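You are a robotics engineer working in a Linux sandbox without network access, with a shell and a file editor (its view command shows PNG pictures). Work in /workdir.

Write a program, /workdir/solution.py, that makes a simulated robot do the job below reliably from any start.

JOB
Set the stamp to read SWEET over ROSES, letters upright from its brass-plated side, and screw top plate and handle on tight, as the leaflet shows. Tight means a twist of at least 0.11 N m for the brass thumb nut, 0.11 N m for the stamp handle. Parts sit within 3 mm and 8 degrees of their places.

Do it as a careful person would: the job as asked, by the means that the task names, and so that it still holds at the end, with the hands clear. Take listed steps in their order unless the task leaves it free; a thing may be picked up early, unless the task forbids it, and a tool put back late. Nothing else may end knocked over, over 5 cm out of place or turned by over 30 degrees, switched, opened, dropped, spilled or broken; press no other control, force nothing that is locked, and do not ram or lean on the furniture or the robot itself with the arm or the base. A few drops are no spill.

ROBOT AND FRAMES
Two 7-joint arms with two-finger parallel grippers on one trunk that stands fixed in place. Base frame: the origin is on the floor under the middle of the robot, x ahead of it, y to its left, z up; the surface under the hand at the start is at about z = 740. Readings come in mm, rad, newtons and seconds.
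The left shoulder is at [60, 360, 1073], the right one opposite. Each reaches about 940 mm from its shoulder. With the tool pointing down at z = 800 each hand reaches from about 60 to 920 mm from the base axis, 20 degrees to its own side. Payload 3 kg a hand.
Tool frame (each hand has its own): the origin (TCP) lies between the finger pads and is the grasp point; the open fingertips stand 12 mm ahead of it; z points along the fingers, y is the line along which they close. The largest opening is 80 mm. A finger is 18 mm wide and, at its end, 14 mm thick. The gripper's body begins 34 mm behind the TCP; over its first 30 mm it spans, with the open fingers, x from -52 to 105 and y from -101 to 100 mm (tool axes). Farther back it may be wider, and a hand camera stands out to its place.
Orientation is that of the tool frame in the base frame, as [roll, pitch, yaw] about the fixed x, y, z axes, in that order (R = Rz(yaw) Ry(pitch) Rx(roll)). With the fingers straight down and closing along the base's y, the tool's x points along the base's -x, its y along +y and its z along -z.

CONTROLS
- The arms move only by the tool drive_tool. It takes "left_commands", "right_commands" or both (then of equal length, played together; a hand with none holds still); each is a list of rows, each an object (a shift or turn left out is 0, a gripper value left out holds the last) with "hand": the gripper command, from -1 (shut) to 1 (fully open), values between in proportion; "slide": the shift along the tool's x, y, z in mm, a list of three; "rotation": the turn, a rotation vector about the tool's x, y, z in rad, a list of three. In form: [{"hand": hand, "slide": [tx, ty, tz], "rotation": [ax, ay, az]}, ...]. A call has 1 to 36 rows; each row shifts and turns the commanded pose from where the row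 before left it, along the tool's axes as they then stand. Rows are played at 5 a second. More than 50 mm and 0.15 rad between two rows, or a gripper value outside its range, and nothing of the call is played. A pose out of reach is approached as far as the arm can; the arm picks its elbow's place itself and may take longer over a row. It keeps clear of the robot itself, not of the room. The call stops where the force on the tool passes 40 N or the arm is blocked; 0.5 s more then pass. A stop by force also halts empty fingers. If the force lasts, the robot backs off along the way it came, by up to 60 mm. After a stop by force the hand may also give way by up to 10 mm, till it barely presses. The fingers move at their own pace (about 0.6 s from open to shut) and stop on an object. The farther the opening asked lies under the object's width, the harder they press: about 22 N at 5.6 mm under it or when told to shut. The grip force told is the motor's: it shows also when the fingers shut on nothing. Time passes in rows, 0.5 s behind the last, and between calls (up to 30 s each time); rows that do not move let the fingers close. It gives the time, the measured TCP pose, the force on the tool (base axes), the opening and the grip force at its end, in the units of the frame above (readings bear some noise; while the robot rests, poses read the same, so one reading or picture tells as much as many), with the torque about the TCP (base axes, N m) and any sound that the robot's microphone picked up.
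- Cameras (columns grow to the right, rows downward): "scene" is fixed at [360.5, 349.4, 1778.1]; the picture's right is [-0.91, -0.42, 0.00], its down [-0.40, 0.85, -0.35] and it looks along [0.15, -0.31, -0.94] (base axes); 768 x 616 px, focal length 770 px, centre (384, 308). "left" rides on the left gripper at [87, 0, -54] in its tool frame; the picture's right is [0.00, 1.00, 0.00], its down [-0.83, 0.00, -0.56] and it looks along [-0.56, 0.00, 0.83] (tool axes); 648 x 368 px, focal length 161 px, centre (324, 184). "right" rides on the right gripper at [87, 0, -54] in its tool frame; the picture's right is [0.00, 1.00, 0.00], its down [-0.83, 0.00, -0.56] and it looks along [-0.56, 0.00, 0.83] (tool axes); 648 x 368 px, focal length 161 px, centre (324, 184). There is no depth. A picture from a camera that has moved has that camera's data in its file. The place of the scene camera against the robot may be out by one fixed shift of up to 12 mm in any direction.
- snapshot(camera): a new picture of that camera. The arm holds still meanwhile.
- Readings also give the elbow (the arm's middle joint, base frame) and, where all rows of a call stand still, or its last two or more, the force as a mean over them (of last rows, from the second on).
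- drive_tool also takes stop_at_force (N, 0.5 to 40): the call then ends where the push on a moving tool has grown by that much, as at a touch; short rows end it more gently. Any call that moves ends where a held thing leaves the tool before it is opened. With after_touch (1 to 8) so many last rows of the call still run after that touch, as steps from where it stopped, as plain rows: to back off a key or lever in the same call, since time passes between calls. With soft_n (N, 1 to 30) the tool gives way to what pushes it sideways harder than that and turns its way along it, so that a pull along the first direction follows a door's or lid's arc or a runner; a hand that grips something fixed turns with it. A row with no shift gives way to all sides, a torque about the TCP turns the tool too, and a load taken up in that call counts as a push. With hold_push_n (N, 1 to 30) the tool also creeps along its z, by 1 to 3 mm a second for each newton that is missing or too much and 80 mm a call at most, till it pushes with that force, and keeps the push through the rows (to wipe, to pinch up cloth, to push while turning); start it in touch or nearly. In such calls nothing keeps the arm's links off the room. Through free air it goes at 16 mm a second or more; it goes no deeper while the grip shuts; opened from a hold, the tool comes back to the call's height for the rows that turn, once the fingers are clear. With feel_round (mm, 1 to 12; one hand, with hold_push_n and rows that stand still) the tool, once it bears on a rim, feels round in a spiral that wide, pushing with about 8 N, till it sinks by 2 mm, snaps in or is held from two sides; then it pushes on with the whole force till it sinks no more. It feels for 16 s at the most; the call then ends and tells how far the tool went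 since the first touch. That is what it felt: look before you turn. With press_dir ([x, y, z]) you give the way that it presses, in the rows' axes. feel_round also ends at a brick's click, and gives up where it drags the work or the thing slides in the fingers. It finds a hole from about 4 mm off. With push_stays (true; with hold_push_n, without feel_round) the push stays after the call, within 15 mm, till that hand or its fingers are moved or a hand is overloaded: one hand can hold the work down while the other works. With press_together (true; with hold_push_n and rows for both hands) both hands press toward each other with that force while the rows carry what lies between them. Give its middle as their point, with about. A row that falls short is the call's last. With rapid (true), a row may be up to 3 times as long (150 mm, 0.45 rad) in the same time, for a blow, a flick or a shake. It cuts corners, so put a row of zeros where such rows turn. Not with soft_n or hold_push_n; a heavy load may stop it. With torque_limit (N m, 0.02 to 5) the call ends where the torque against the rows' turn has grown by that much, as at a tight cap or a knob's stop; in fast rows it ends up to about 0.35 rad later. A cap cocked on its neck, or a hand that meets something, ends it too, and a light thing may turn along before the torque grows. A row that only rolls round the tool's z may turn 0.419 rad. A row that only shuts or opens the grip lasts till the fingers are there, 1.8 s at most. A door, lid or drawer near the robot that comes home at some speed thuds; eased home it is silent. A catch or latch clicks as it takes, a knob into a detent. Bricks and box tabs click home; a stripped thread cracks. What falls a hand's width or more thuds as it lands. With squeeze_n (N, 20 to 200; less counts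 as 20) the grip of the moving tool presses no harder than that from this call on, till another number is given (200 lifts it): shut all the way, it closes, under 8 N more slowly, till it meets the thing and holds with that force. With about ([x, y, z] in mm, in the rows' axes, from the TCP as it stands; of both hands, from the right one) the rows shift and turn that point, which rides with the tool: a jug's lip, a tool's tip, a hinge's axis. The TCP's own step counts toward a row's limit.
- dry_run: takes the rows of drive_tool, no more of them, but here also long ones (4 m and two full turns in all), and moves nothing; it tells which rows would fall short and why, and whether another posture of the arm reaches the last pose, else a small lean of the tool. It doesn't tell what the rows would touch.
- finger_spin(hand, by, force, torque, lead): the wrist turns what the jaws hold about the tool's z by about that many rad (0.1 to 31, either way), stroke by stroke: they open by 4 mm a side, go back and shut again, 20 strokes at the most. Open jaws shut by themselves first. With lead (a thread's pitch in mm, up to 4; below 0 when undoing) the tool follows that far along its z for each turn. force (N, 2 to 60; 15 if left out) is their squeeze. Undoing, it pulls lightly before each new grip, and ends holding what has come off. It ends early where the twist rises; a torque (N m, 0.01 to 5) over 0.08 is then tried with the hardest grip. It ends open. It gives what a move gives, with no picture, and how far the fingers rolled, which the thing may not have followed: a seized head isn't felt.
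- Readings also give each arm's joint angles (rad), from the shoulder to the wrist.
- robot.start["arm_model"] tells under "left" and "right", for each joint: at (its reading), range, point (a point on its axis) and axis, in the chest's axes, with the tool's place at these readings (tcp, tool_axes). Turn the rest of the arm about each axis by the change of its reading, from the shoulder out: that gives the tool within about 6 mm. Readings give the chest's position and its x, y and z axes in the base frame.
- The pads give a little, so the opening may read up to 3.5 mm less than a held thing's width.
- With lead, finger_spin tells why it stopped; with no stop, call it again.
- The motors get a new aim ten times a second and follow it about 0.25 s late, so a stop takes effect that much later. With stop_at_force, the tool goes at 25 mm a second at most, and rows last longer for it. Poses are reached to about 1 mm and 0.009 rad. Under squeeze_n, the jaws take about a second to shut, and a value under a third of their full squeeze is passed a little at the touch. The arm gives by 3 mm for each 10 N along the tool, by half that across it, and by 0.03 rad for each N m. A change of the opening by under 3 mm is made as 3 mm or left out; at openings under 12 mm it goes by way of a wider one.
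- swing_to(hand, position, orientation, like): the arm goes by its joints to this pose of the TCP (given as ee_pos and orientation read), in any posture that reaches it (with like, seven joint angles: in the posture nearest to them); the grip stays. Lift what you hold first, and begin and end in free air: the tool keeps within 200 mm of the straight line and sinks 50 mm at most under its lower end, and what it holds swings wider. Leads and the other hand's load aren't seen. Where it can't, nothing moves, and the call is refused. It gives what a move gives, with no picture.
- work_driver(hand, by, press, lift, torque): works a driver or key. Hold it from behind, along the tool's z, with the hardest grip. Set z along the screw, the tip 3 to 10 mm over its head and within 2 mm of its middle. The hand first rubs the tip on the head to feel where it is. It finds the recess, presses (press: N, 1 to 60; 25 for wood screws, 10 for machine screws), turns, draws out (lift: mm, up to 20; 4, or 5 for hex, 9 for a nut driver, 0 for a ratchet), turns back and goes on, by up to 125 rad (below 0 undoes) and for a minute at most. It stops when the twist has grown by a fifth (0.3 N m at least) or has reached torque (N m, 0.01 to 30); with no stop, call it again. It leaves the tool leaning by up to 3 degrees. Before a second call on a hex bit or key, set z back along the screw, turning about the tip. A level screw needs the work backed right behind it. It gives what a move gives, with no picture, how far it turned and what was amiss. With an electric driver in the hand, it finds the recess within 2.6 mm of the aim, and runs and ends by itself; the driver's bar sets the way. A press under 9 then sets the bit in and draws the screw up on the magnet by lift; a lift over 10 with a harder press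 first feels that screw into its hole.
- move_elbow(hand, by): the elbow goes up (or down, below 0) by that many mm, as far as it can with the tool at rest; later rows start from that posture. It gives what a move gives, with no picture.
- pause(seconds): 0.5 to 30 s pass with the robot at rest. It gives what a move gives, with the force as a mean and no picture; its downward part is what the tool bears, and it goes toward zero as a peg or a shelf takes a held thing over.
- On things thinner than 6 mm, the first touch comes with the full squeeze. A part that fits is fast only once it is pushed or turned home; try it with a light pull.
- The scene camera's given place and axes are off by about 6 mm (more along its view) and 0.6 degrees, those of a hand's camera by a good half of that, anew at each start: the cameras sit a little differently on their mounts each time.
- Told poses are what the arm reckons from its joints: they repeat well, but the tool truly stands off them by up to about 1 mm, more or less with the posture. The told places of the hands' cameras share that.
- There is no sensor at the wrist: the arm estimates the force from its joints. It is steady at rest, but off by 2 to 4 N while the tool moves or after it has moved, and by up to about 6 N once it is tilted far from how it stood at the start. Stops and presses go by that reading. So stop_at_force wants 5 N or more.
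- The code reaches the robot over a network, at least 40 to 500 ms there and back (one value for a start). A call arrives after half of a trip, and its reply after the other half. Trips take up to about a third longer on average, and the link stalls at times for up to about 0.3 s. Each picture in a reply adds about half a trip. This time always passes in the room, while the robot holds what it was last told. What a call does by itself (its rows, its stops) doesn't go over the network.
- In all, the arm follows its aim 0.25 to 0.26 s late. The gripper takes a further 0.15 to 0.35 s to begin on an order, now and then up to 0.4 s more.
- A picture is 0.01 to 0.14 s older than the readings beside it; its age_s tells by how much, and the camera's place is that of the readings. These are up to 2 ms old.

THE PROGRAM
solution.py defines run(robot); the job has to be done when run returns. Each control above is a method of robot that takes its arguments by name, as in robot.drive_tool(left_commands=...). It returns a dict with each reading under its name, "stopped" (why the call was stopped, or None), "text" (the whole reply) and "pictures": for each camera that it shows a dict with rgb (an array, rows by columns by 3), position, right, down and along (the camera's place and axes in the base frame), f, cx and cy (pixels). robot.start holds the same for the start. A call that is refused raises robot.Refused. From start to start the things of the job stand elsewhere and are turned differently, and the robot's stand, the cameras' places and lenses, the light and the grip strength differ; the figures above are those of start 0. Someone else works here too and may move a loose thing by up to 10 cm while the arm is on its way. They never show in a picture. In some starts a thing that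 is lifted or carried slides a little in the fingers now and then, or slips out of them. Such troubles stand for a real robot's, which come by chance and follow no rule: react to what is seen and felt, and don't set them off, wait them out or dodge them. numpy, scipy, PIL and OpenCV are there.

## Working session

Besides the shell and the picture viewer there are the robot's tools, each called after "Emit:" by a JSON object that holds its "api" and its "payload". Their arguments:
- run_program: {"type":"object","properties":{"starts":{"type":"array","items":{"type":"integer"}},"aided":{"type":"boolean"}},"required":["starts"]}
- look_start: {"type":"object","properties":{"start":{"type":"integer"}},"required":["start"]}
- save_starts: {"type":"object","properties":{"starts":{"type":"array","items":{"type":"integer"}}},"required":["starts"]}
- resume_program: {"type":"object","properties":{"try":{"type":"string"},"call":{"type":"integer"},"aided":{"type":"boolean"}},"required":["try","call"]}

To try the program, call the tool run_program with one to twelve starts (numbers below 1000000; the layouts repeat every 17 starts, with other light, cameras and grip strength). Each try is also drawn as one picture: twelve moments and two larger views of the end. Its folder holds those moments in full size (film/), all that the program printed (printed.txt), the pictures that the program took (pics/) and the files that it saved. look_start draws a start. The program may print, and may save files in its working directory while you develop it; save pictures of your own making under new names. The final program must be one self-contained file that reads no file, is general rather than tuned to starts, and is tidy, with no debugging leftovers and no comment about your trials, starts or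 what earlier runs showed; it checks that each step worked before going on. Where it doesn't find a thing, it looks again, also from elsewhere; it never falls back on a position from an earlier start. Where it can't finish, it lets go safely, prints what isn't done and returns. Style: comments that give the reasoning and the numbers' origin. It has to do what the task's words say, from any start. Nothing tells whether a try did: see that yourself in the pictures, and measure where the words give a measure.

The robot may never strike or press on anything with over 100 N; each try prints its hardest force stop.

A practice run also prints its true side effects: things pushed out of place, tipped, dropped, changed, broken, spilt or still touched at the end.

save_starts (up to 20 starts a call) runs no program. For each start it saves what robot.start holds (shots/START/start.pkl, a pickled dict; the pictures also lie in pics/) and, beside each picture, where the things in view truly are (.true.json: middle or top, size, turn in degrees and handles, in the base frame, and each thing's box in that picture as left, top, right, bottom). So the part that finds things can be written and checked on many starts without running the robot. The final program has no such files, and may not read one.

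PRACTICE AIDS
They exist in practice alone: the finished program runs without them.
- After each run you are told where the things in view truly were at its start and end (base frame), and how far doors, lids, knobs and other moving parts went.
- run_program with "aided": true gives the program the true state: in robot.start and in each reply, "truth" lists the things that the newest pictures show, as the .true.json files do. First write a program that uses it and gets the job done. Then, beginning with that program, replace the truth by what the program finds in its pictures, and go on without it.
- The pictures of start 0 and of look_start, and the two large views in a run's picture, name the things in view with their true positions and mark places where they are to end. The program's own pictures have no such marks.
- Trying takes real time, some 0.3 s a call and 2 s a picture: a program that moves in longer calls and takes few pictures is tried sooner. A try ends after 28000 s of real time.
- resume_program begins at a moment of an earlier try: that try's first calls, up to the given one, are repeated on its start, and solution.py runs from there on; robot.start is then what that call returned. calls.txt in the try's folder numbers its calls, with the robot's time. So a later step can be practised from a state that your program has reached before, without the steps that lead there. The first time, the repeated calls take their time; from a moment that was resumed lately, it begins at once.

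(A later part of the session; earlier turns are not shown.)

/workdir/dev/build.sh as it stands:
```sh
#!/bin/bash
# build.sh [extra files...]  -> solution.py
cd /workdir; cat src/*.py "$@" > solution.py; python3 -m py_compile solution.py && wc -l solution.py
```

```bash
cd /workdir && dev/build.sh && cat dev/hooks.py dev/x_slip.py dev/x_p12.py dev/falls.sh dev/res.py
```

```text
2025 solution.py


# ---- development hooks ----
import pickle as _pickle, traceback as _tb, time as _time
np.set_printoptions(suppress=True, precision=2, linewidth=200)
_LOG = []
_TR = open("trace.txt", "w")
_N = [0]
_STATE = {}
def _p(*a):
    print(f"[{_N[0]:3d} {_STATE.get('clock', 0):6.1f}]", *a, file=_TR, flush=True)
_look0 = Arm.look
def _look(self):
    view = _look0(self)
    reply = _STATE['reply']; picture = reply["pictures"][self.name]
    meta = {k: v for k, v in picture.items() if k != "rgb"}; meta['position'] = self.levelled(meta['position'])
    _LOG.append(dict(arm=self.name, meta=meta, png=cv2.imencode(".png", picture["rgb"])[1], tool=self.tool, opening=self.opening,
                     mount=np.array(self.mount), truth=reply.get("truth"), clock=self.readings["clock"], call=_N[0],
                     who=[f.name for f in _tb.extract_stack()[-8:-1]], joints=self.readings[self.name + "_joint angles"]))
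    return view
Arm.look = _look
class _Robot:
    def __init__(s, r): s._r = r; s.start = r.start; s.Refused = r.Refused
    def __getattr__(s, n):
        f = getattr(s._r, n)
        def g(**kw):
            _N[0] += 1
            out = _STATE['reply'] = f(**kw)
            _STATE['clock'] = out.get('clock', _STATE.get('clock', 0))
            extra = [l for l in out['text'].split('\n') if l and not l.startswith(('left', 'right', 'chest', 'clock', 'stopped', 'stops so far'))] if n != 'snapshot' else []
            h = kw.get('hand') or ('left' if 'left_commands' in kw else 'right')
            if n in ('finger_spin', 'move_elbow') or n != 'snapshot' and out[h + '_elbow'][2] < 1100: extra.append(f"ELBOW {out[h + '_elbow']}")
            if n in ('finger_spin', 'swing_to') or extra or (out.get('stopped') and 'as much as was asked' not in out['stopped']):
                _p('     *', n, h, out.get('stopped'), extra, out[h + '_ee_pos'], out[h + '_width'], out[h + '_joint angles'][:3] if n == 'swing_to' else '')
            return out
        return g
def _truth(point):
    T = [t for t in (_LOG[-1]['truth'] or []) if 'centre' in t and t['name'] not in ('stamp holder', 'stamp project board')]
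    if not T: return ''
    t = min(T, key=lambda t: np.linalg.norm(np.subtract(t['centre'], point)))
    return f"T:{t['name'][-5:]} {np.subtract(t['centre'], point)} tilt {t.get('tilt')}"
def _ang(t): return np.array(tool_angles(t))
def _wrap(owner, name, after=None, before=None):
    f = owner[name] if isinstance(owner, dict) else getattr(owner, name)
    def g(*a, **k):
        if before: before(*a, **k)
        try:
            out = f(*a, **k)
        except Mishap as e:
            if not getattr(e, 'told', 0): _p('!!! MISHAP in', name, e); e.told = 1
            raise
        if after: after(out, *a, **k)
        return out
    if isinstance(owner, dict): owner[name] = g
    else: setattr(owner, name, g)
def _caller(): return [f.name for f in _tb.extract_stack() if f.name not in ('g', '<lambda>', '_caller', '_feel', '_face', '_outl')][-1]
G = globals()
_wrap(Job, 'survey', lambda o, j: _p('survey', j.kit[:3, 3], [(p.letter or p.kind.name[:5]) + ('' if p.tilt < .05 else f'~{p.tilt:.1f}') + str(np.round(p.middle[:2]).astype(int)) for p in j.loose], [a.mount[:3] for a in j.arms]))
def _save(j, s):
    _p('== ', s.name, s.letter or '')
    _STATE.setdefault('jobs', {})[_N[0]] = dict(kit=j.kit, holder=j.holder, leaflet=[(b.low, b.high, b.pose) for b in j.leaflet], heaps=j.heaps,
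        loose=[(p.kind.name, p.pose, p.letter) for p in j.loose], done=len(j.done), mounts=[a.mount for a in j.arms], zeros=[a.zero for a in j.arms])
_wrap(Job, 'do', before=_save)
_wrap(Job, 'choose', lambda o, j, s, n: _p('  plan', 'seat' if o[2] else 'SHIFT', o[0].letter, np.round(o[0].middle), f'tilt {o[0].tilt:.1f}', o[1].arm.name, f'cost {o[1].cost:.1f}', _ang(o[1].grip.tool), '>', _ang(o[1].release), np.round(o[1].release[:2, 3]), o[1].grip.width, o[1].grip.opening))
_wrap(G, 'recognise', lambda o, v, k, p: _p(f'  recog #{len(_LOG) - 1}', None if o is None else (o.letter, round(o.score, 2), o.middle - p.middle, round(o.tilt, 1), round(np.degrees(np.arctan2(*o.pose[1::-1, 2])))), len(v), f'dz {v[-1].lifted:.2f}', _truth((o or p).middle)))
_wrap(Job, 'pick', lambda o, j, p, pl: _p('  picked w', pl.arm.opening, 'miss', (inv(pl.arm.tool) @ pl.grip.tool)[:3, 3]))
_wrap(Job, 'measure_holder', lambda o, j, v, p=(): _p(f'  holder #{len(_LOG) - 1}', j.kit[:2, 3], f'{yaw_of(j.kit) * 1000:.1f}', j.holder[:2, 3], f'{yaw_of(j.holder) * 1000:.1f}', f'dz {v.tool[2, 3] - _LOG[-1]["tool"][2, 3]:.2f}'))
def _face(o, v, poses, *a):
    if _caller() in ('aim', 'verify'): _p('  face', _caller(), round(o.score, 2), 'tool-frame shift', v[0].tool[:3, :3].T @ (o.pose - poses[0])[:3, 3], _truth(o.middle))
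_wrap(G, 'match_face', _face)
def _outl(o, v, kind, poses, *a):
    if _caller() in ('aim', 'verify'): _p('  outline', _caller(), round(o[0].score, 2), (o[0].pose - poses[0])[:3, 3], _truth(o[0].middle))
_wrap(G, 'match_outline', _outl)
_wrap(Job, 'insert', before=lambda j, a, k, h, s: _STATE.update(home=h))
def _feel(o, arm, goal, *a, **k):
    if _caller() == 'insert': _p('    peck', (goal - _STATE['home'])[:2, 3], '->', (arm.tool - _STATE['home'])[:3, 3], o, arm.readings[arm.name + '_contact_force'])
    elif _caller() == 'touch': pass
    elif o: _p('    touch in', _caller(), (arm.tool - goal)[:3, 3], arm.readings[arm.name + '_contact_force'])
_wrap(Arm, 'feel', _feel)
_wrap(Job, 'touch', lambda o, j, a, *r: _p('    gap', a.name, o and round(o, 2)))
for _n in ('put_down', 'aim', 'screw', 'verify', 'confirm', 'cross'): _wrap(Job, _n)
_run = job if "job" in globals() else run
def run(robot):
    try:
        _run(_Robot(robot))
    finally:
        _pickle.dump(_LOG, open("log.pkl", "wb")); _pickle.dump(_STATE.get('jobs'), open("jobs.pkl", "wb"))

# ---- experiment: let parts fall along their way, to exercise the recovery ----
_CH = {'block': [0.15, 3], 'top plate': [0.6, 2], 'thumb nut': [0.7, 4], 'handle': [0.6, 2]}
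_pick1 = Job.pick
def _pick(j, part, plan):
    _pick1(j, part, plan)
    rng = _STATE.setdefault('rng', np.random.default_rng(int(abs(j.arms[0].mount[0]) * 1e4)))
    ch = _CH[part.kind.name]
    if ch[1] <= 0 or rng.random() > ch[0]: return
    ch[1] -= 1
    arm = plan.arm
    poses = arm.between(arm.tool, j.high(arm.tool), 25)
    poses += arm.between(poses[-1], j.high(plan.release), 25)
    k = int(rng.integers(2, min(len(poses), 30) + 1))
    arm.grip = None
    rows, last = [], arm.tool
    for pose in (poses + [poses[-1]] * 4)[:k + 3]:
        st, last = inv(last) @ pose, pose
        rows.append({"slide": st[:3, 3].tolist(), "rotation": Rotation.from_matrix(st[:3, :3]).as_rotvec().tolist()})
    rows[k - 1]["hand"] = min((plan.grip.width + 10) / 40 - 1, 1)
    arm.call("drive_tool", **{arm.name + "_commands": rows})
    _p('!!! LET FALL', part.kind.name, 'at row', k, 'of', len(poses), arm.tool[:3, 3])
    raise Mishap("(let fall)")
Job.pick = _pick
import builtins as _b
def print(*a, **k):
    if 'file' in k or '(let fall)' not in a[0]: _b.print(*a, **k)
_p0 = _p
def _survey_truth(o, j):
    T = {}
    for r in _LOG[-34:]:
        for t in r['truth'] or []:
            if 'tilt' in t and t['name'][-5:] in ('block', 'b nut', 'andle', 'plate'): T[t['name'][-5:], tuple(np.round(np.array(t['centre']) / 4))] = t
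    known = [p.middle for p in j.loose] + [Part(s.kind, j.seat(s)).middle for s in j.done]
    odd = []
    for t in T.values():
        d = [np.linalg.norm(t['centre'] - m) for m in known]; i = int(np.argmin(d)) if d else 0
        tilt = np.degrees(j.loose[i].tilt) if i < len(j.loose) else 0
        if not d or d[i] > 4 or abs(tilt - t['tilt']) > 12: odd.append(f"{t['name'][-5:]}~{t['tilt']}{np.round(carry(inv(j.kit), t['centre'])).astype(int)} e{min(d + [999]):.0f}")
    if odd: _p('  ODD', odd)
_wrap(Job, 'survey', _survey_truth)
PATIENCE = 12
#!/bin/bash
# falls.sh RUNGLOB : compact story of every fall
for d in /workdir/runs/$1; do echo "## $(basename $d)"; grep "LET FALL\|MISHAP\|ODD\|plan \|survey" $d/trace.txt | python3 -c "
import sys,re
out=[];on=0;n=0
for l in sys.stdin:
    c=l[1:].split()[0]
    if 'LET FALL' in l: out.append('\n'+c+' FALL '+l.split('FALL ')[1].split(' at')[0]+':'); on=1; n=0
    elif 'MISHAP' in l and 'let fall' not in l:
        m=l.split('MISHAP in ')[1].strip()
        if 'slipped' in m: out.append('\n'+c+' SLIP '+m.split()[2]+':'); on=1; n=0
        elif n<${2:-6}: out.append('!'+c+' '+m.split(' ',1)[1][:34]+'!'); on=1; n+=1
    elif n>=${2:-6}: pass
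    elif 'ODD' in l and on: out.append('ODD'+l.split('ODD')[1].strip().replace('\'','').replace('  ',' ')); n+=1
    elif 'plan' in l and on:
        m=re.search(r'plan (\w+) (\w+) .*?tilt (\S+) (\w+) cost (\S+)',l); s=f'{m[1]}~{m[3]}({m[5]})'
        if not out or out[-1]!=s: out.append(s)
        if m[1]=='seat': on=0
print(' '.join(out).strip())
"; done
# res.py RUN CALL : builds solution.py that resumes with the job state of the last step start <= CALL
import sys,pickle,base64,os
run,call=sys.argv[1],int(sys.argv[2]); J=pickle.load(open(f'runs/{run}/jobs.pkl','rb')); k=max(c for c in J if c<=call)
open('/tmp/res.py','w').write(f'''
_J = _pickle.loads(__import__("base64").b64decode({base64.b64encode(pickle.dumps(J[k]))!r}))
_init0, _survey0 = Job.__init__, Job.survey
def _init(j, robot):
    _init0(j, robot); _N[0] = {k}
    j.kit, j.holder, j.heaps, j.leaflet = _J["kit"], _J["holder"], _J["heaps"], [Box(*b) for b in _J["leaflet"]]
    j.loose = [Part({{k.name: k for k in (LETTER, NUT, HANDLE, PLATE)}}[n], p, 1, l) for n, p, l in _J["loose"]]; j.done = STEPS[:_J["done"]]
    for a, m, z in zip(j.arms, _J["mounts"], _J["zeros"]): a.mount, a.zero = m, z
def _skip(j, *a): Job.survey = _survey0
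Job.__init__, Job.survey = _init, _skip
_start0 = _Robot.__init__
def _start(s, r):
    _start0(s, r); s.start = dict(r.start)
    for h in ("left", "right"): s.start.update({{k: v for k, v in r.drive_tool(**{{h + "_commands": [{{}}]}}).items() if k.startswith(h)}})
_Robot.__init__ = _start
''')
os.system('dev/build.sh dev/hooks.py /tmp/res.py '+' '.join(sys.argv[3:])); print('resume at',k)
```

Emit:
{"api": "run_program", "payload": {"starts": [120,124,128]}}

```text
start 120: the program ran to its end; ended at 1301 s after 523 calls; force stops 0; side effects: none; picture: runs/027_start120/film.png
truly, at the start (base frame, mm): letter block middle [589.0, -111.0, 765.0], turned 165.0 degrees; letter block middle [822.0, 387.0, 756.0], turned -21.0 degrees; letter block middle [745.0, -9.0, 765.0], turned 14.0 degrees; letter block middle [583.0, 215.0, 765.0], turned -16.0 degrees; letter block middle [494.0, 282.0, 765.0], turned 78.0 degrees; letter block middle [521.0, -17.0, 765.0], turned 174.0 degrees; letter block middle [687.0, -13.0, 765.0], turned -170.0 degrees; letter block middle [810.0, 350.0, 756.0], turned 180.0 degrees; letter block middle [641.0, -181.0, 765.0], turned -159.0 degrees; letter block middle [639.0, 450.0, 756.0], turned -105.0 degrees; clear top plate middle [547.0, 90.0, 764.0], turned -90.0 degrees; brass thumb nut middle [690.0, 462.0, 747.0], turned 30.0 degrees; brass thumb nut middle [439.0, 200.0, 747.0], turned -4.0 degrees; stamp handle middle [584.0, -173.0, 763.0], turned -166.0 degrees; stamp project board middle [617.0, 90.0, 748.0], turned -90.0 degrees; stamp holder middle [672.0, 90.0, 773.0], turned -90.0 degrees
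truly, at the end (base frame, mm): letter block middle [689.0, 133.0, 767.0], turned -91.0 degrees; letter block middle [688.0, 110.0, 767.0], turned -91.0 degrees; letter block middle [655.0, 67.0, 767.0], turned -91.0 degrees; letter block middle [688.0, 88.0, 767.0], turned -91.0 degrees; letter block middle [688.0, 45.0, 767.0], turned -91.0 degrees; letter block middle [655.0, 133.0, 767.0], turned -90.0 degrees; letter block middle [655.0, 111.0, 767.0], turned -91.0 degrees; letter block middle [654.0, 45.0, 767.0], turned -91.0 degrees; letter block middle [688.0, 67.0, 767.0], turned -91.0 degrees; letter block middle [655.0, 89.0, 767.0], turned -92.0 degrees; clear top plate middle [671.0, 88.0, 790.0], turned -90.0 degrees; brass thumb nut middle [672.0, 156.0, 796.0], turned -11.0 degrees; brass thumb nut middle [671.0, 22.0, 796.0], turned -15.0 degrees; stamp handle middle [671.0, 88.0, 810.0], turned -136.0 degrees; floral cloth middle [744.0, -425.0, 766.0], its own corners [[787.0, -470.0, 740.0], [697.0, -564.0, 758.0], [612.0, -345.0, 740.0], [759.0, -243.0, 740.0]], 29% lying open; blue t-shirt middle [488.0, -869.0, 742.0], its own corners (two of the hem, then the upper outer ends) [[233.0, -741.0, 742.0], [285.0, -1070.0, 742.0], [641.0, -1100.0, 743.0], [562.0, -602.0, 743.0]], the middle of its top edge [688.0, -837.0, 742.0], 100% lying open
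The stamp is set and screwed tight.

start 124: the program ran to its end; ended at 1364 s after 516 calls; force stops 0; side effects: none; picture: runs/027_start124/film.png
truly, at the start (base frame, mm): letter block middle [418.0, -122.0, 756.0], turned -66.0 degrees; letter block middle [623.0, 94.0, 765.0], turned 129.0 degrees; letter block middle [469.0, -245.0, 749.0], turned 30.0 degrees; letter block middle [579.0, 202.0, 765.0], turned -144.0 degrees; letter block middle [877.0, 242.0, 756.0], turned 53.0 degrees; letter block middle [730.0, 137.0, 765.0], turned -137.0 degrees; letter block middle [845.0, -283.0, 756.0], turned 148.0 degrees; letter block middle [710.0, 334.0, 756.0], turned 22.0 degrees; letter block middle [540.0, -276.0, 765.0], turned -53.0 degrees; letter block middle [721.0, -165.0, 765.0], turned 84.0 degrees; clear top plate middle [547.0, -10.0, 764.0], turned -90.0 degrees; brass thumb nut middle [780.0, 236.0, 747.0], turned -31.0 degrees; brass thumb nut middle [518.0, 164.0, 756.0], turned -22.0 degrees; stamp handle middle [541.0, -227.0, 763.0], turned 14.0 degrees; stamp holder middle [672.0, -10.0, 773.0], turned -90.0 degrees; stamp project board middle [617.0, -10.0, 748.0], turned -90.0 degrees
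truly, at the end (base frame, mm): letter block middle [688.0, 34.0, 767.0], turned -91.0 degrees; letter block middle [688.0, 12.0, 767.0], turned -91.0 degrees; letter block middle [654.0, -32.0, 767.0], turned -90.0 degrees; letter block middle [688.0, -10.0, 767.0], turned -90.0 degrees; letter block middle [688.0, -55.0, 767.0], turned -90.0 degrees; letter block middle [654.0, 34.0, 767.0], turned -91.0 degrees; letter block middle [654.0, 12.0, 767.0], turned -91.0 degrees; letter block middle [654.0, -10.0, 767.0], turned -90.0 degrees; letter block middle [688.0, -32.0, 767.0], turned -90.0 degrees; letter block middle [654.0, -54.0, 767.0], turned -90.0 degrees; clear top plate middle [671.0, -10.0, 790.0], turned -90.0 degrees; brass thumb nut middle [672.0, 57.0, 796.0], turned -104.0 degrees; brass thumb nut middle [671.0, -77.0, 796.0], turned -62.0 degrees; stamp handle middle [671.0, -10.0, 810.0], turned 14.0 degrees; floral cloth middle [744.0, -525.0, 766.0], its own corners [[788.0, -569.0, 740.0], [697.0, -663.0, 758.0], [612.0, -445.0, 740.0], [759.0, -343.0, 740.0]], 29% lying open
The stamp is set and screwed tight.

start 128: the program ran to its end; ended at 1338 s after 529 calls; force stops 0; side effects: none; picture: runs/027_start128/film.png
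truly, at the start (base frame, mm): letter block middle [908.0, -245.0, 756.0], turned 20.0 degrees; letter block middle [609.0, 335.0, 749.0], turned 150.0 degrees; letter block middle [776.0, -301.0, 765.0], turned -32.0 degrees; letter block middle [632.0, 187.0, 765.0], turned 75.0 degrees; letter block middle [778.0, 264.0, 765.0], turned -24.0 degrees; letter block middle [502.0, -230.0, 756.0], turned 25.0 degrees; letter block middle [640.0, -128.0, 765.0], turned -116.0 degrees; letter block middle [744.0, -116.0, 765.0], turned 0.0 degrees; letter block middle [783.0, -86.0, 765.0], turned 99.0 degrees; letter block middle [694.0, 259.0, 765.0], turned -172.0 degrees; clear top plate middle [622.0, 20.0, 762.0], turned 89.0 degrees; brass thumb nut middle [635.0, 270.0, 756.0], turned -174.0 degrees; brass thumb nut middle [787.0, 102.0, 756.0], turned 47.0 degrees; stamp handle middle [579.0, -239.0, 763.0], turned -159.0 degrees; stamp project board middle [667.0, -10.0, 748.0], turned -90.0 degrees; stamp holder middle [722.0, -10.0, 773.0], turned -90.0 degrees
truly, at the end (base frame, mm): letter block middle [706.0, -54.0, 767.0], turned -90.0 degrees; letter block middle [739.0, 12.0, 767.0], turned -90.0 degrees; letter block middle [739.0, -10.0, 767.0], turned -90.0 degrees; letter block middle [706.0, -32.0, 767.0], turned -90.0 degrees; letter block middle [740.0, -54.0, 767.0], turned -90.0 degrees; letter block middle [705.0, 34.0, 767.0], turned -90.0 degrees; letter block middle [705.0, 12.0, 767.0], turned -90.0 degrees; letter block middle [706.0, -10.0, 767.0], turned -90.0 degrees; letter block middle [740.0, -32.0, 767.0], turned -90.0 degrees; letter block middle [739.0, 34.0, 767.0], turned -90.0 degrees; clear top plate middle [722.0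, -9.0, 790.0], turned 91.0 degrees; brass thumb nut middle [722.0, 57.0, 796.0], turned 179.0 degrees; brass thumb nut middle [722.0, -77.0, 796.0], turned -50.0 degrees; stamp handle middle [722.0, -9.0, 810.0], turned 115.0 degrees; floral cloth middle [794.0, -525.0, 766.0], its own corners [[838.0, -569.0, 740.0], [747.0, -663.0, 759.0], [662.0, -445.0, 740.0], [809.0, -343.0, 740.0]], 29% lying open
The stamp is set and screwed tight.
```

```bash
cd /workdir && cp solution.py dev/solution_v27.py && cp -r src dev/src_v27 && dev/build.sh dev/hooks.py dev/x_slip.py dev/x_p12.py
```

```text
2154 solution.py
```

Emit:
{"api": "run_program", "payload": {"starts": [70,72,74,76,78,81], "aided": true}}

```text
start 70: the program ran to its end; ended at 2756 s after 1477 calls; force stops 0; side effects: none; picture: runs/028_start70/film.png
truly, at the start (base frame, mm): letter block middle [456.0, -238.0, 756.0], turned 96.0 degrees; letter block middle [561.0, 150.0, 765.0], turned 3.0 degrees; letter block middle [767.0, -380.0, 749.0], turned -36.0 degrees; letter block middle [613.0, 116.0, 765.0], turned -180.0 degrees; letter block middle [599.0, 75.0, 765.0], turned 92.0 degrees; letter block middle [595.0, -290.0, 765.0], turned 167.0 degrees; letter block middle [518.0, -210.0, 756.0], turned -21.0 degrees; letter block middle [790.0, 100.0, 765.0], turned -16.0 degrees; letter block middle [648.0, -268.0, 765.0], turned -178.0 degrees; letter block middle [778.0, -172.0, 765.0], turned 73.0 degrees; clear top plate middle [613.0, -116.0, 763.0], turned 83.0 degrees; brass thumb nut middle [559.0, 230.0, 756.0], turned -21.0 degrees; brass thumb nut middle [746.0, 298.0, 747.0], turned 57.0 degrees; stamp handle middle [476.0, -134.0, 753.0], turned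 -9.0 degrees; stamp project board middle [667.0, -60.0, 748.0], turned -90.0 degrees; stamp holder middle [722.0, -60.0, 773.0], turned -90.0 degrees
truly, at the end (base frame, mm): letter block middle [547.0, 139.0, 765.0], turned 0.0 degrees; letter block middle [525.0, 172.0, 762.0], turned 1.0 degrees; letter block middle [569.0, 139.0, 765.0], turned 0.0 degrees; letter block middle [569.0, 172.0, 765.0], turned 0.0 degrees; letter block middle [590.0, 173.0, 766.0], turned 0.0 degrees; letter block middle [503.0, 138.0, 760.0], turned 1.0 degrees; letter block middle [525.0, 138.0, 762.0], turned 1.0 degrees; letter block middle [590.0, 138.0, 766.0], turned 0.0 degrees; letter block middle [546.0, 172.0, 765.0], turned 0.0 degrees; letter block middle [502.0, 172.0, 760.0], turned 0.0 degrees; clear top plate middle [544.0, 156.0, 788.0], turned -180.0 degrees; brass thumb nut middle [722.0, 8.0, 756.0], turned -113.0 degrees; brass thumb nut middle [478.0, 155.0, 792.0], turned 179.0 degrees; stamp handle middle [476.0, -134.0, 753.0], turned -9.0 degrees; floral cloth middle [795.0, -575.0, 766.0], its own corners [[838.0, -619.0, 740.0], [747.0, -714.0, 759.0], [663.0, -495.0, 740.0], [809.0, -394.0, 740.0]], 29% lying open; stamp holder middle [546.0, 155.0, 769.0], turned 0.0 degrees
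At the left thumb nut: the fingers met something over the thumb nut.
At the left thumb nut: the left thumb nut is not seated.
At the left thumb nut: its part was not found.
At the left thumb nut: its part was not found.
At the left thumb nut: its part was not found.
Not done: the left thumb nut, the right thumb nut, the handle.

start 72: the program ran to its end; ended at 2184 s after 1269 calls; force stops 0; side effects: none; picture: runs/028_start72/film.png
truly, at the start (base frame, mm): letter block middle [516.0, -241.0, 765.0], turned 89.0 degrees; letter block middle [834.0, 208.0, 756.0], turned -112.0 degrees; letter block middle [684.0, -346.0, 765.0], turned 79.0 degrees; letter block middle [577.0, 149.0, 765.0], turned -42.0 degrees; letter block middle [538.0, 204.0, 765.0], turned 108.0 degrees; letter block middle [396.0, -240.0, 756.0], turned -62.0 degrees; letter block middle [720.0, -170.0, 765.0], turned -143.0 degrees; letter block middle [494.0, 120.0, 765.0], turned -96.0 degrees; letter block middle [499.0, -169.0, 765.0], turned -76.0 degrees; letter block middle [584.0, 50.0, 765.0], turned 0.0 degrees; clear top plate middle [547.0, -60.0, 764.0], turned -90.0 degrees; brass thumb nut middle [771.0, 295.0, 747.0], turned 13.0 degrees; brass thumb nut middle [734.0, 85.0, 756.0], turned 24.0 degrees; stamp handle middle [736.0, -338.0, 763.0], turned -78.0 degrees; stamp project board middle [617.0, -60.0, 748.0], turned -90.0 degrees; stamp holder middle [672.0, -60.0, 773.0], turned -90.0 degrees
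truly, at the end (base frame, mm): letter block middle [654.0, -103.0, 767.0], turned -90.0 degrees; letter block middle [688.0, -37.0, 767.0], turned -91.0 degrees; letter block middle [655.0, -82.0, 767.0], turned -91.0 degrees; letter block middle [689.0, -59.0, 767.0], turned -93.0 degrees; letter block middle [688.0, -104.0, 767.0], turned -90.0 degrees; letter block middle [654.0, -16.0, 767.0], turned -90.0 degrees; letter block middle [654.0, -38.0, 767.0], turned -90.0 degrees; letter block middle [688.0, -16.0, 767.0], turned -90.0 degrees; letter block middle [688.0, -82.0, 767.0], turned -92.0 degrees; letter block middle [654.0, -59.0, 767.0], turned -90.0 degrees; clear top plate middle [671.0, -60.0, 790.0], turned -90.0 degrees; brass thumb nut middle [672.0, 7.0, 796.0], turned -25.0 degrees; brass thumb nut middle [769.0, 10.0, 747.0], turned -8.0 degrees; stamp handle middle [736.0, -338.0, 763.0], turned -78.0 degrees; floral cloth middle [744.0, -575.0, 766.0], its own corners [[788.0, -619.0, 740.0], [697.0, -713.0, 758.0], [613.0, -495.0, 740.0], [759.0, -393.0, 740.0]], 29% lying open
At the right thumb nut: its part is out of reach.
At the right thumb nut: its part is out of reach.
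At the right thumb nut: its part is out of reach.
At the right thumb nut: its part is out of reach.
At the right thumb nut: its part is out of reach.
At the right thumb nut: its part is out of reach.
At the right thumb nut: its part is out of reach.
At the right thumb nut: its part is out of reach.
At the right thumb nut: its part is out of reach.
Not done: the right thumb nut, the handle.

start 74: the program ran to its end; ended at 2529 s after 1351 calls; force stops 0; side effects: none; picture: runs/028_start74/film.png
truly, at the start (base frame, mm): letter block middle [591.0, -89.0, 765.0], turned 97.0 degrees; letter block middle [682.0, 375.0, 765.0], turned -45.0 degrees; letter block middle [839.0, 56.0, 765.0], turned 4.0 degrees; letter block middle [723.0, 411.0, 765.0], turned -119.0 degrees; letter block middle [730.0, 503.0, 756.0], turned -87.0 degrees; letter block middle [836.0, -11.0, 765.0], turned 4.0 degrees; letter block middle [544.0, 38.0, 756.0], turned -28.0 degrees; letter block middle [662.0, 243.0, 765.0], turned 63.0 degrees; letter block middle [840.0, -130.0, 765.0], turned -151.0 degrees; letter block middle [546.0, 301.0, 749.0], turned -170.0 degrees; clear top plate middle [647.0, 140.0, 764.0], turned -90.0 degrees; brass thumb nut middle [621.0, 421.0, 756.0], turned 126.0 degrees; brass thumb nut middle [684.0, 316.0, 756.0], turned 149.0 degrees; stamp handle middle [665.0, 24.0, 763.0], turned 93.0 degrees; stamp project board middle [717.0, 140.0, 748.0], turned -90.0 degrees; stamp holder middle [772.0, 140.0, 773.0], turned -90.0 degrees
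truly, at the end (base frame, mm): letter block middle [790.0, 185.0, 767.0], turned -91.0 degrees; letter block middle [790.0, 162.0, 767.0], turned -91.0 degrees; letter block middle [789.0, 118.0, 767.0], turned -91.0 degrees; letter block middle [790.0, 140.0, 767.0], turned -91.0 degrees; letter block middle [789.0, 96.0, 767.0], turned -91.0 degrees; letter block middle [757.0, 185.0, 767.0], turned -91.0 degrees; letter block middle [756.0, 163.0, 767.0], turned -91.0 degrees; letter block middle [756.0, 141.0, 767.0], turned -91.0 degrees; letter block middle [756.0, 119.0, 767.0], turned -91.0 degrees; letter block middle [755.0, 97.0, 767.0], turned -92.0 degrees; clear top plate middle [773.0, 141.0, 790.0], turned 89.0 degrees; brass thumb nut middle [740.0, 232.0, 757.0], turned -124.0 degrees; brass thumb nut middle [773.0, 208.0, 796.0], turned -96.0 degrees; stamp handle middle [666.0, 24.0, 763.0], turned 93.0 degrees; blue t-shirt middle [588.0, -819.0, 742.0], its own corners (two of the hem, then the upper outer ends) [[333.0, -691.0, 742.0], [385.0, -1020.0, 742.0], [741.0, -1050.0, 743.0], [662.0, -552.0, 743.0]], the middle of its top edge [788.0, -787.0, 742.0], 100% lying open; floral cloth middle [844.0, -375.0, 766.0], its own corners [[887.0, -420.0, 740.0], [797.0, -514.0, 758.0], [712.0, -295.0, 740.0], [859.0, -193.0, 740.0]], 29% lying open
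At letter 4 of ROSES: the block slipped out of the fingers.
At the right thumb nut: its part is out of reach.
At the right thumb nut: its part is out of reach.
At the right thumb nut: its part is out of reach.
At the right thumb nut: its part is out of reach.
At the right thumb nut: its part is out of reach.
At the right thumb nut: its part is out of reach.
Not done: the right thumb nut, the handle.

start 76: the program ran to its end; ended at 3306 s after 1530 calls; force stops 0; side effects: none; picture: runs/028_start76/film.png
truly, at the start (base frame, mm): letter block middle [548.0, -262.0, 765.0], turned -39.0 degrees; letter block middle [585.0, 107.0, 765.0], turned 149.0 degrees; letter block middle [783.0, -300.0, 765.0], turned 150.0 degrees; letter block middle [647.0, 354.0, 756.0], turned -162.0 degrees; letter block middle [556.0, 258.0, 765.0], turned -168.0 degrees; letter block middle [817.0, -197.0, 756.0], turned 28.0 degrees; letter block middle [779.0, -125.0, 765.0], turned -108.0 degrees; letter block middle [602.0, 204.0, 765.0], turned 171.0 degrees; letter block middle [698.0, -296.0, 765.0], turned 107.0 degrees; letter block middle [593.0, 241.0, 765.0], turned 124.0 degrees; clear top plate middle [597.0, -10.0, 764.0], turned -90.0 degrees; brass thumb nut middle [787.0, 165.0, 756.0], turned 114.0 degrees; brass thumb nut middle [539.0, -128.0, 756.0], turned 57.0 degrees; stamp handle middle [496.0, 117.0, 753.0], turned -171.0 degrees; stamp project board middle [667.0, -10.0, 748.0], turned -90.0 degrees; stamp holder middle [722.0, -10.0, 773.0], turned -90.0 degrees
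truly, at the end (base frame, mm): letter block middle [705.0, -9.0, 767.0], turned -89.0 degrees; letter block middle [739.0, 13.0, 767.0], turned -90.0 degrees; letter block middle [739.0, -9.0, 767.0], turned -90.0 degrees; letter block middle [705.0, -31.0, 767.0], turned -90.0 degrees; letter block middle [740.0, -53.0, 767.0], turned -89.0 degrees; letter block middle [704.0, 34.0, 767.0], turned -89.0 degrees; letter block middle [705.0, 13.0, 767.0], turned -89.0 degrees; letter block middle [738.0, 35.0, 767.0], turned -89.0 degrees; letter block middle [739.0, -31.0, 767.0], turned -89.0 degrees; letter block middle [706.0, -53.0, 767.0], turned -89.0 degrees; clear top plate middle [723.0, -8.0, 790.0], turned -89.0 degrees; brass thumb nut middle [722.0, 58.0, 796.0], turned 42.0 degrees; brass thumb nut middle [723.0, -76.0, 796.0], turned -106.0 degrees; stamp handle middle [723.0, -8.0, 810.0], turned -174.0 degrees; floral cloth middle [794.0, -525.0, 766.0], its own corners [[838.0, -569.0, 740.0], [747.0, -663.0, 758.0], [662.0, -445.0, 740.0], [809.0, -343.0, 740.0]], 29% lying open
At letter 2 of ROSES: the block slipped out of the fingers.
At letter 2 of ROSES: the block slipped out of the fingers.
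The stamp is set and screwed tight.

start 78: the program ran to its end; ended at 2190 s after 1238 calls; force stops 0; side effects: none; picture: runs/028_start78/film.png
truly, at the start (base frame, mm): letter block middle [741.0, -239.0, 765.0], turned 40.0 degrees; letter block middle [653.0, 209.0, 765.0], turned -13.0 degrees; letter block middle [467.0, -203.0, 749.0], turned 34.0 degrees; letter block middle [555.0, 202.0, 765.0], turned -68.0 degrees; letter block middle [709.0, 302.0, 756.0], turned 174.0 degrees; letter block middle [459.0, -296.0, 749.0], turned 157.0 degrees; letter block middle [599.0, -151.0, 765.0], turned -1.0 degrees; letter block middle [506.0, 109.0, 765.0], turned 166.0 degrees; letter block middle [597.0, -196.0, 765.0], turned 54.0 degrees; letter block middle [619.0, 44.0, 765.0], turned -107.0 degrees; clear top plate middle [547.0, -60.0, 764.0], turned -90.0 degrees; brass thumb nut middle [609.0, 225.0, 756.0], turned -107.0 degrees; brass thumb nut middle [450.0, -135.0, 747.0], turned 99.0 degrees; stamp handle middle [408.0, 71.0, 753.0], turned -7.0 degrees; stamp holder middle [672.0, -60.0, 773.0], turned -90.0 degrees; stamp project board middle [617.0, -60.0, 748.0], turned -90.0 degrees
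truly, at the end (base frame, mm): letter block middle [655.0, -103.0, 767.0], turned -91.0 degrees; letter block middle [689.0, -38.0, 767.0], turned -90.0 degrees; letter block middle [655.0, -82.0, 767.0], turned -91.0 degrees; letter block middle [689.0, -60.0, 767.0], turned -90.0 degrees; letter block middle [689.0, -104.0, 767.0], turned -89.0 degrees; letter block middle [655.0, -15.0, 767.0], turned -91.0 degrees; letter block middle [655.0, -38.0, 767.0], turned -90.0 degrees; letter block middle [689.0, -15.0, 767.0], turned -90.0 degrees; letter block middle [689.0, -82.0, 767.0], turned -90.0 degrees; letter block middle [655.0, -59.0, 767.0], turned -90.0 degrees; clear top plate middle [577.0, -59.0, 756.0], turned -94.0 degrees; brass thumb nut middle [609.0, 225.0, 756.0], turned -107.0 degrees; brass thumb nut middle [450.0, -135.0, 747.0], turned 99.0 degrees; stamp handle middle [408.0, 71.0, 753.0], turned -7.0 degrees; floral cloth middle [744.0, -575.0, 766.0], its own corners [[788.0, -619.0, 740.0], [697.0, -713.0, 758.0], [613.0, -495.0, 740.0], [759.0, -393.0, 740.0]], 29% lying open
At the top plate: its part was not found.
At the top plate: its part was not found.
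At the top plate: its part was not found.
At the top plate: its part was not found.
At the top plate: its part was not found.
At the top plate: its part was not found.
At the top plate: its part was not found.
At the top plate: its part was not found.
Not done: the top plate, the left thumb nut, the right thumb nut, the handle.

start 81: the program ran to its end; ended at 2647 s after 1354 calls; force stops 0; side effects: none; picture: runs/028_start81/film.png
truly, at the start (base frame, mm): letter block middle [736.0, -122.0, 765.0], turned -70.0 degrees; letter block middle [587.0, 331.0, 765.0], turned 142.0 degrees; letter block middle [549.0, -64.0, 765.0], turned -89.0 degrees; letter block middle [598.0, -44.0, 765.0], turned -163.0 degrees; letter block middle [475.0, 212.0, 756.0], turned -55.0 degrees; letter block middle [514.0, -91.0, 765.0], turned -11.0 degrees; letter block middle [811.0, -158.0, 756.0], turned 33.0 degrees; letter block middle [564.0, 383.0, 765.0], turned 162.0 degrees; letter block middle [493.0, -129.0, 765.0], turned 130.0 degrees; letter block middle [687.0, 460.0, 756.0], turned -136.0 degrees; clear top plate middle [547.0, 90.0, 764.0], turned -90.0 degrees; brass thumb nut middle [516.0, 201.0, 756.0], turned 170.0 degrees; brass thumb nut middle [558.0, -30.0, 756.0], turned 165.0 degrees; stamp handle middle [619.0, -195.0, 763.0], turned 15.0 degrees; stamp project board middle [617.0, 90.0, 748.0], turned -90.0 degrees; stamp holder middle [672.0, 90.0, 773.0], turned -90.0 degrees
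truly, at the end (base frame, mm): letter block middle [655.0, 47.0, 767.0], turned -90.0 degrees; letter block middle [688.0, 113.0, 767.0], turned -90.0 degrees; letter block middle [688.0, 69.0, 767.0], turned -90.0 degrees; letter block middle [654.0, 69.0, 767.0], turned -89.0 degrees; letter block middle [688.0, 47.0, 767.0], turned -90.0 degrees; letter block middle [654.0, 135.0, 767.0], turned -90.0 degrees; letter block middle [654.0, 113.0, 767.0], turned -90.0 degrees; letter block middle [654.0, 91.0, 767.0], turned -90.0 degrees; letter block middle [688.0, 91.0, 767.0], turned -90.0 degrees; letter block middle [688.0, 135.0, 767.0], turned -90.0 degrees; clear top plate middle [670.0, 91.0, 790.0], turned -90.0 degrees; brass thumb nut middle [671.0, 158.0, 796.0], turned 161.0 degrees; brass thumb nut middle [627.0, 92.0, 758.0], turned -90.0 degrees; stamp handle middle [619.0, -195.0, 763.0], turned 15.0 degrees; floral cloth middle [744.0, -425.0, 766.0], its own corners [[788.0, -469.0, 740.0], [697.0, -563.0, 758.0], [612.0, -345.0, 740.0], [759.0, -243.0, 740.0]], 29% lying open; blue t-shirt middle [489.0, -869.0, 742.0], its own corners (two of the hem, then the upper outer ends) [[234.0, -741.0, 742.0], [286.0, -1070.0, 742.0], [641.0, -1100.0, 743.0], [562.0, -602.0, 743.0]], the middle of its top edge [689.0, -837.0, 742.0], 100% lying open
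At letter 1 of ROSES: the block slipped out of the fingers.
At the right thumb nut: its part is out of reach.
At the right thumb nut: its part is out of reach.
At the right thumb nut: its part is out of reach.
At the right thumb nut: its part is out of reach.
At the right thumb nut: its part is out of reach.
At the right thumb nut: its part is out of reach.
At the right thumb nut: its part is out of reach.
Not done: the right thumb nut, the handle.
```

```bash
cd /workdir && dev/falls.sh '028*' 5
```

```text
## 028_start70
67 FALL block: seat~0.0(1.3) 
217 FALL block: SHIFT~1.6(2.1) SHIFT~0.0(0.7) seat~0.0(1.0) 
510 FALL top plate: SHIFT~0.1(1.7) seat~0.0(1.0) 
637 FALL thumb nut: seat~0.0(1.1) 
728 FALL thumb nut: ODD[b nut~0[-1 68 61] e4] SHIFT~1.6(3.9) SHIFT~1.6(3.7) 
819 FALL thumb nut: ODD[block~4[-199 231  22] e22, block~4[-220 197  20] e17, block~4[-198 197  22] e22, block~4[-132 199  26] e22, block~4[-221 231  20] e44, plate~2[-178 216  48] e28, b nut~4[-246 213  52] e47] seat~0.0(1.2) 
913 FALL thumb nut: ODD[block~4[-199 231  22] e22, block~4[-220 197  20] e44, block~4[-198 197  22] e22, block~4[-132 199  26] e22, block~4[-221 231  20] e44, plate~2[-178 216  48] e28, b nut~4[-246 213  52] e76] SHIFT~3.1(1.3) !1007 the fingers met something over the! ODD[block~4[-197 231  22] e21, block~4[-219 197  20] e10, block~4[-197 197  22] e19, block~4[-132 197  26] e21, block~4[-220 231  20] e42, plate~2[-178 215  48] e28, b nut~4[-244 214  52] e53] SHIFT~3.1(1.6) SHIFT~1.6(2.5) SHIFT~1.6(2.8) seat~0.0(1.2) !1245 the left thumb nut is not seated! ODD[block~4[-197 231  22] e21, block~4[-219 197  20] e44, block~4[-197 197  22] e21, block~4[-132 197  26] e21, block~4[-220 231  20] e44, plate~2[-178 215  48] e28, b nut~0[ 0 67 16] e14, b nut~4[-244 214  52] e75]
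## 028_start72
315 FALL top plate: seat~0.0(1.1) 
398 FALL top plate: seat~0.0(2.3) 
568 FALL thumb nut: !643 its part is out of reach! !718 its part is out of reach! !798 its part is out of reach! !878 its part is out of reach! !958 its part is out of reach!
## 028_start74
70 FALL block: seat~0.0(1.4) 
389 SLIP block: seat~0.0(1.2) 
543 FALL top plate: SHIFT~0.2(1.7) 
624 FALL top plate: seat~0.0(1.9) 
760 FALL thumb nut: seat~0.0(1.0) 
848 FALL thumb nut: ODD[b nut~143[-34 91 18] e2] seat~0.0(1.2) !986 its part is out of reach! ODD[b nut~151[-34 92 17] e2] !1058 its part is out of reach! ODD[b nut~151[-33 92 17] e2]
## 028_start76
96 FALL block: SHIFT~3.1(1.1) SHIFT~1.6(1.8) 
191 FALL block: SHIFT~1.6(2.1) SHIFT~0.0(0.7) seat~0.0(1.3) 
394 FALL block: SHIFT~1.6(8.4) SHIFT~1.6(2.0) SHIFT~0.0(0.7) seat~0.0(1.1) 
544 SLIP block: SHIFT~1.6(8.7) 
629 SLIP block: SHIFT~1.6(2.0) SHIFT~0.0(0.7) seat~0.0(1.2) 
860 FALL thumb nut: seat~0.0(1.4) 
1014 FALL thumb nut: SHIFT~1.6(2.3) seat~0.0(1.1) 
1138 FALL thumb nut: SHIFT~1.6(2.5) seat~0.0(1.0) 
1263 FALL thumb nut: seat~0.0(1.0) 
1418 FALL handle: seat~0.0(1.1)
## 028_start78
139 FALL block: seat~0.0(1.5) 
387 FALL block: seat~0.0(0.9) 
522 FALL top plate: seat~0.0(1.1) 
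611 FALL top plate: ODD[plate~164[-95  1 16] e79] !690 its part was not found! ODD[plate~164[-95  1 16] e79] !767 its part was not found! ODD[plate~164[-95  1 16] e79]
## 028_start81
119 FALL block: seat~0.0(1.0) 
278 SLIP block: SHIFT~1.6(3.2) SHIFT~0.0(0.7) SHIFT~1.6(2.4) SHIFT~0.0(0.7) seat~0.0(1.0) 
556 FALL thumb nut: seat~0.0(1.1) 
651 FALL thumb nut: seat~0.0(4.0) 
746 FALL thumb nut: seat~0.0(3.1) !887 its part is out of reach! !962 its part is out of reach! !1043 its part is out of reach! !1121 its part is out of reach! !1196 its part is out of reach!
```

```bash
cd /workdir && grep -h "slipped out" runs/*/printed.txt | sed 's/.*: the //' | sort | uniq -c; grep -n "" runs/028_start70/trace.txt | awk -F'[][]' '$2+0>=720 && $2+0<=830' | cut -c1-220 | head -50
```

```text
      9 block slipped out of the fingers.
      3 handle slipped out of the fingers.
      3 thumb nut slipped out of the fingers.
160:[724 1238.7]   recog #205 (None, np.float64(0.5), array([ 0.56, -1.56,  0.  ]), np.float64(0.0), 0) 3 dz 0.23 T:b nut [-0.9   0.94  0.  ] tilt 0
161:[727 1244.2]   picked w 16.9 miss [ 0.15  0.19 -0.47]
162:[728 1246.9] !!! LET FALL thumb nut at row 7 of 7 [721.    8.2 842.1]
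163:[728 1246.9] !!! MISHAP in do (let fall)
164:[800 1348.3] survey [722.05 -59.53 740.  ] ['handl~1.4[ 477 -135]', 'thumb[559 230]', 'thumb~1.6[724   8]'] [array([-1.88,  0.99,  6.49]), array([-2.83, -0.74, -3.66])]
165:[800 1348.3]   ODD ['b nut~0[-1 68 61] e4']
166:[800 1348.3] ==  the left thumb nut 
167:[800 1348.3]   plan SHIFT None [724.   8. 798.] tilt 1.6 right cost 3.9 [ 2.88 -0.24] > [0.52 0.83] [ 427. -256.] 18.0 36.0
168:[806 1387.1]   recog #242 (None, np.float64(0.33), array([-1.38,  0.31,  0.3 ]), np.float64(1.6), 0) 3 dz 0.03 T:b nut [-1.38 -0.54  2.7 ] tilt 0
169:[806 1387.1]   plan SHIFT None [722.   9. 798.] tilt 1.6 left cost 3.7 [ 3.14 -0.24] > [-0.52  0.83] [387. 196.] 18.0 36.0
170:[812 1434.7]      * drive_tool left None ['ELBOW [373.0, 270.9, 1099.9]'] [722.8, 8.4, 858.5] 46.0 
171:[813 1434.7]   recog #245 (None, np.float64(0.45), array([ 0.12, -0.31,  0.3 ]), np.float64(1.6), 0) 3 dz 0.33 T:b nut [-1.5  -0.23  2.4 ] tilt 0
172:[814 1436.5]      * drive_tool left None ['ELBOW [373.0, 270.9, 1099.9]'] [722.8, 8.1, 858.5] 36.1 
173:[815 1439.3]      * drive_tool left None ['ELBOW [373.3, 267.1, 1076.9]'] [722.5, 8.6, 808.7] 36.1 
174:[816 1440.2]      * drive_tool left None ['ELBOW [371.0, 259.1, 1071.9]'] [723.3, 7.4, 807.7] 36.1 
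175:[817 1441.0]      * drive_tool left None ['ELBOW [372.9, 267.0, 1077.1]'] [722.6, 8.3, 808.7] 36.1 
176:[818 1442.2]      * drive_tool left None ['ELBOW [373.0, 266.1, 1077.0]'] [722.6, 8.0, 808.7] 17.2 
177:[818 1442.2]   picked w 17.2 miss [ 0.45 -0.22  0.44]
178:[819 1446.7] !!! LET FALL thumb nut at row 16 of 23 [450.5 160.2 841.3]
179:[819 1446.7] !!! MISHAP in do (let fall)
```

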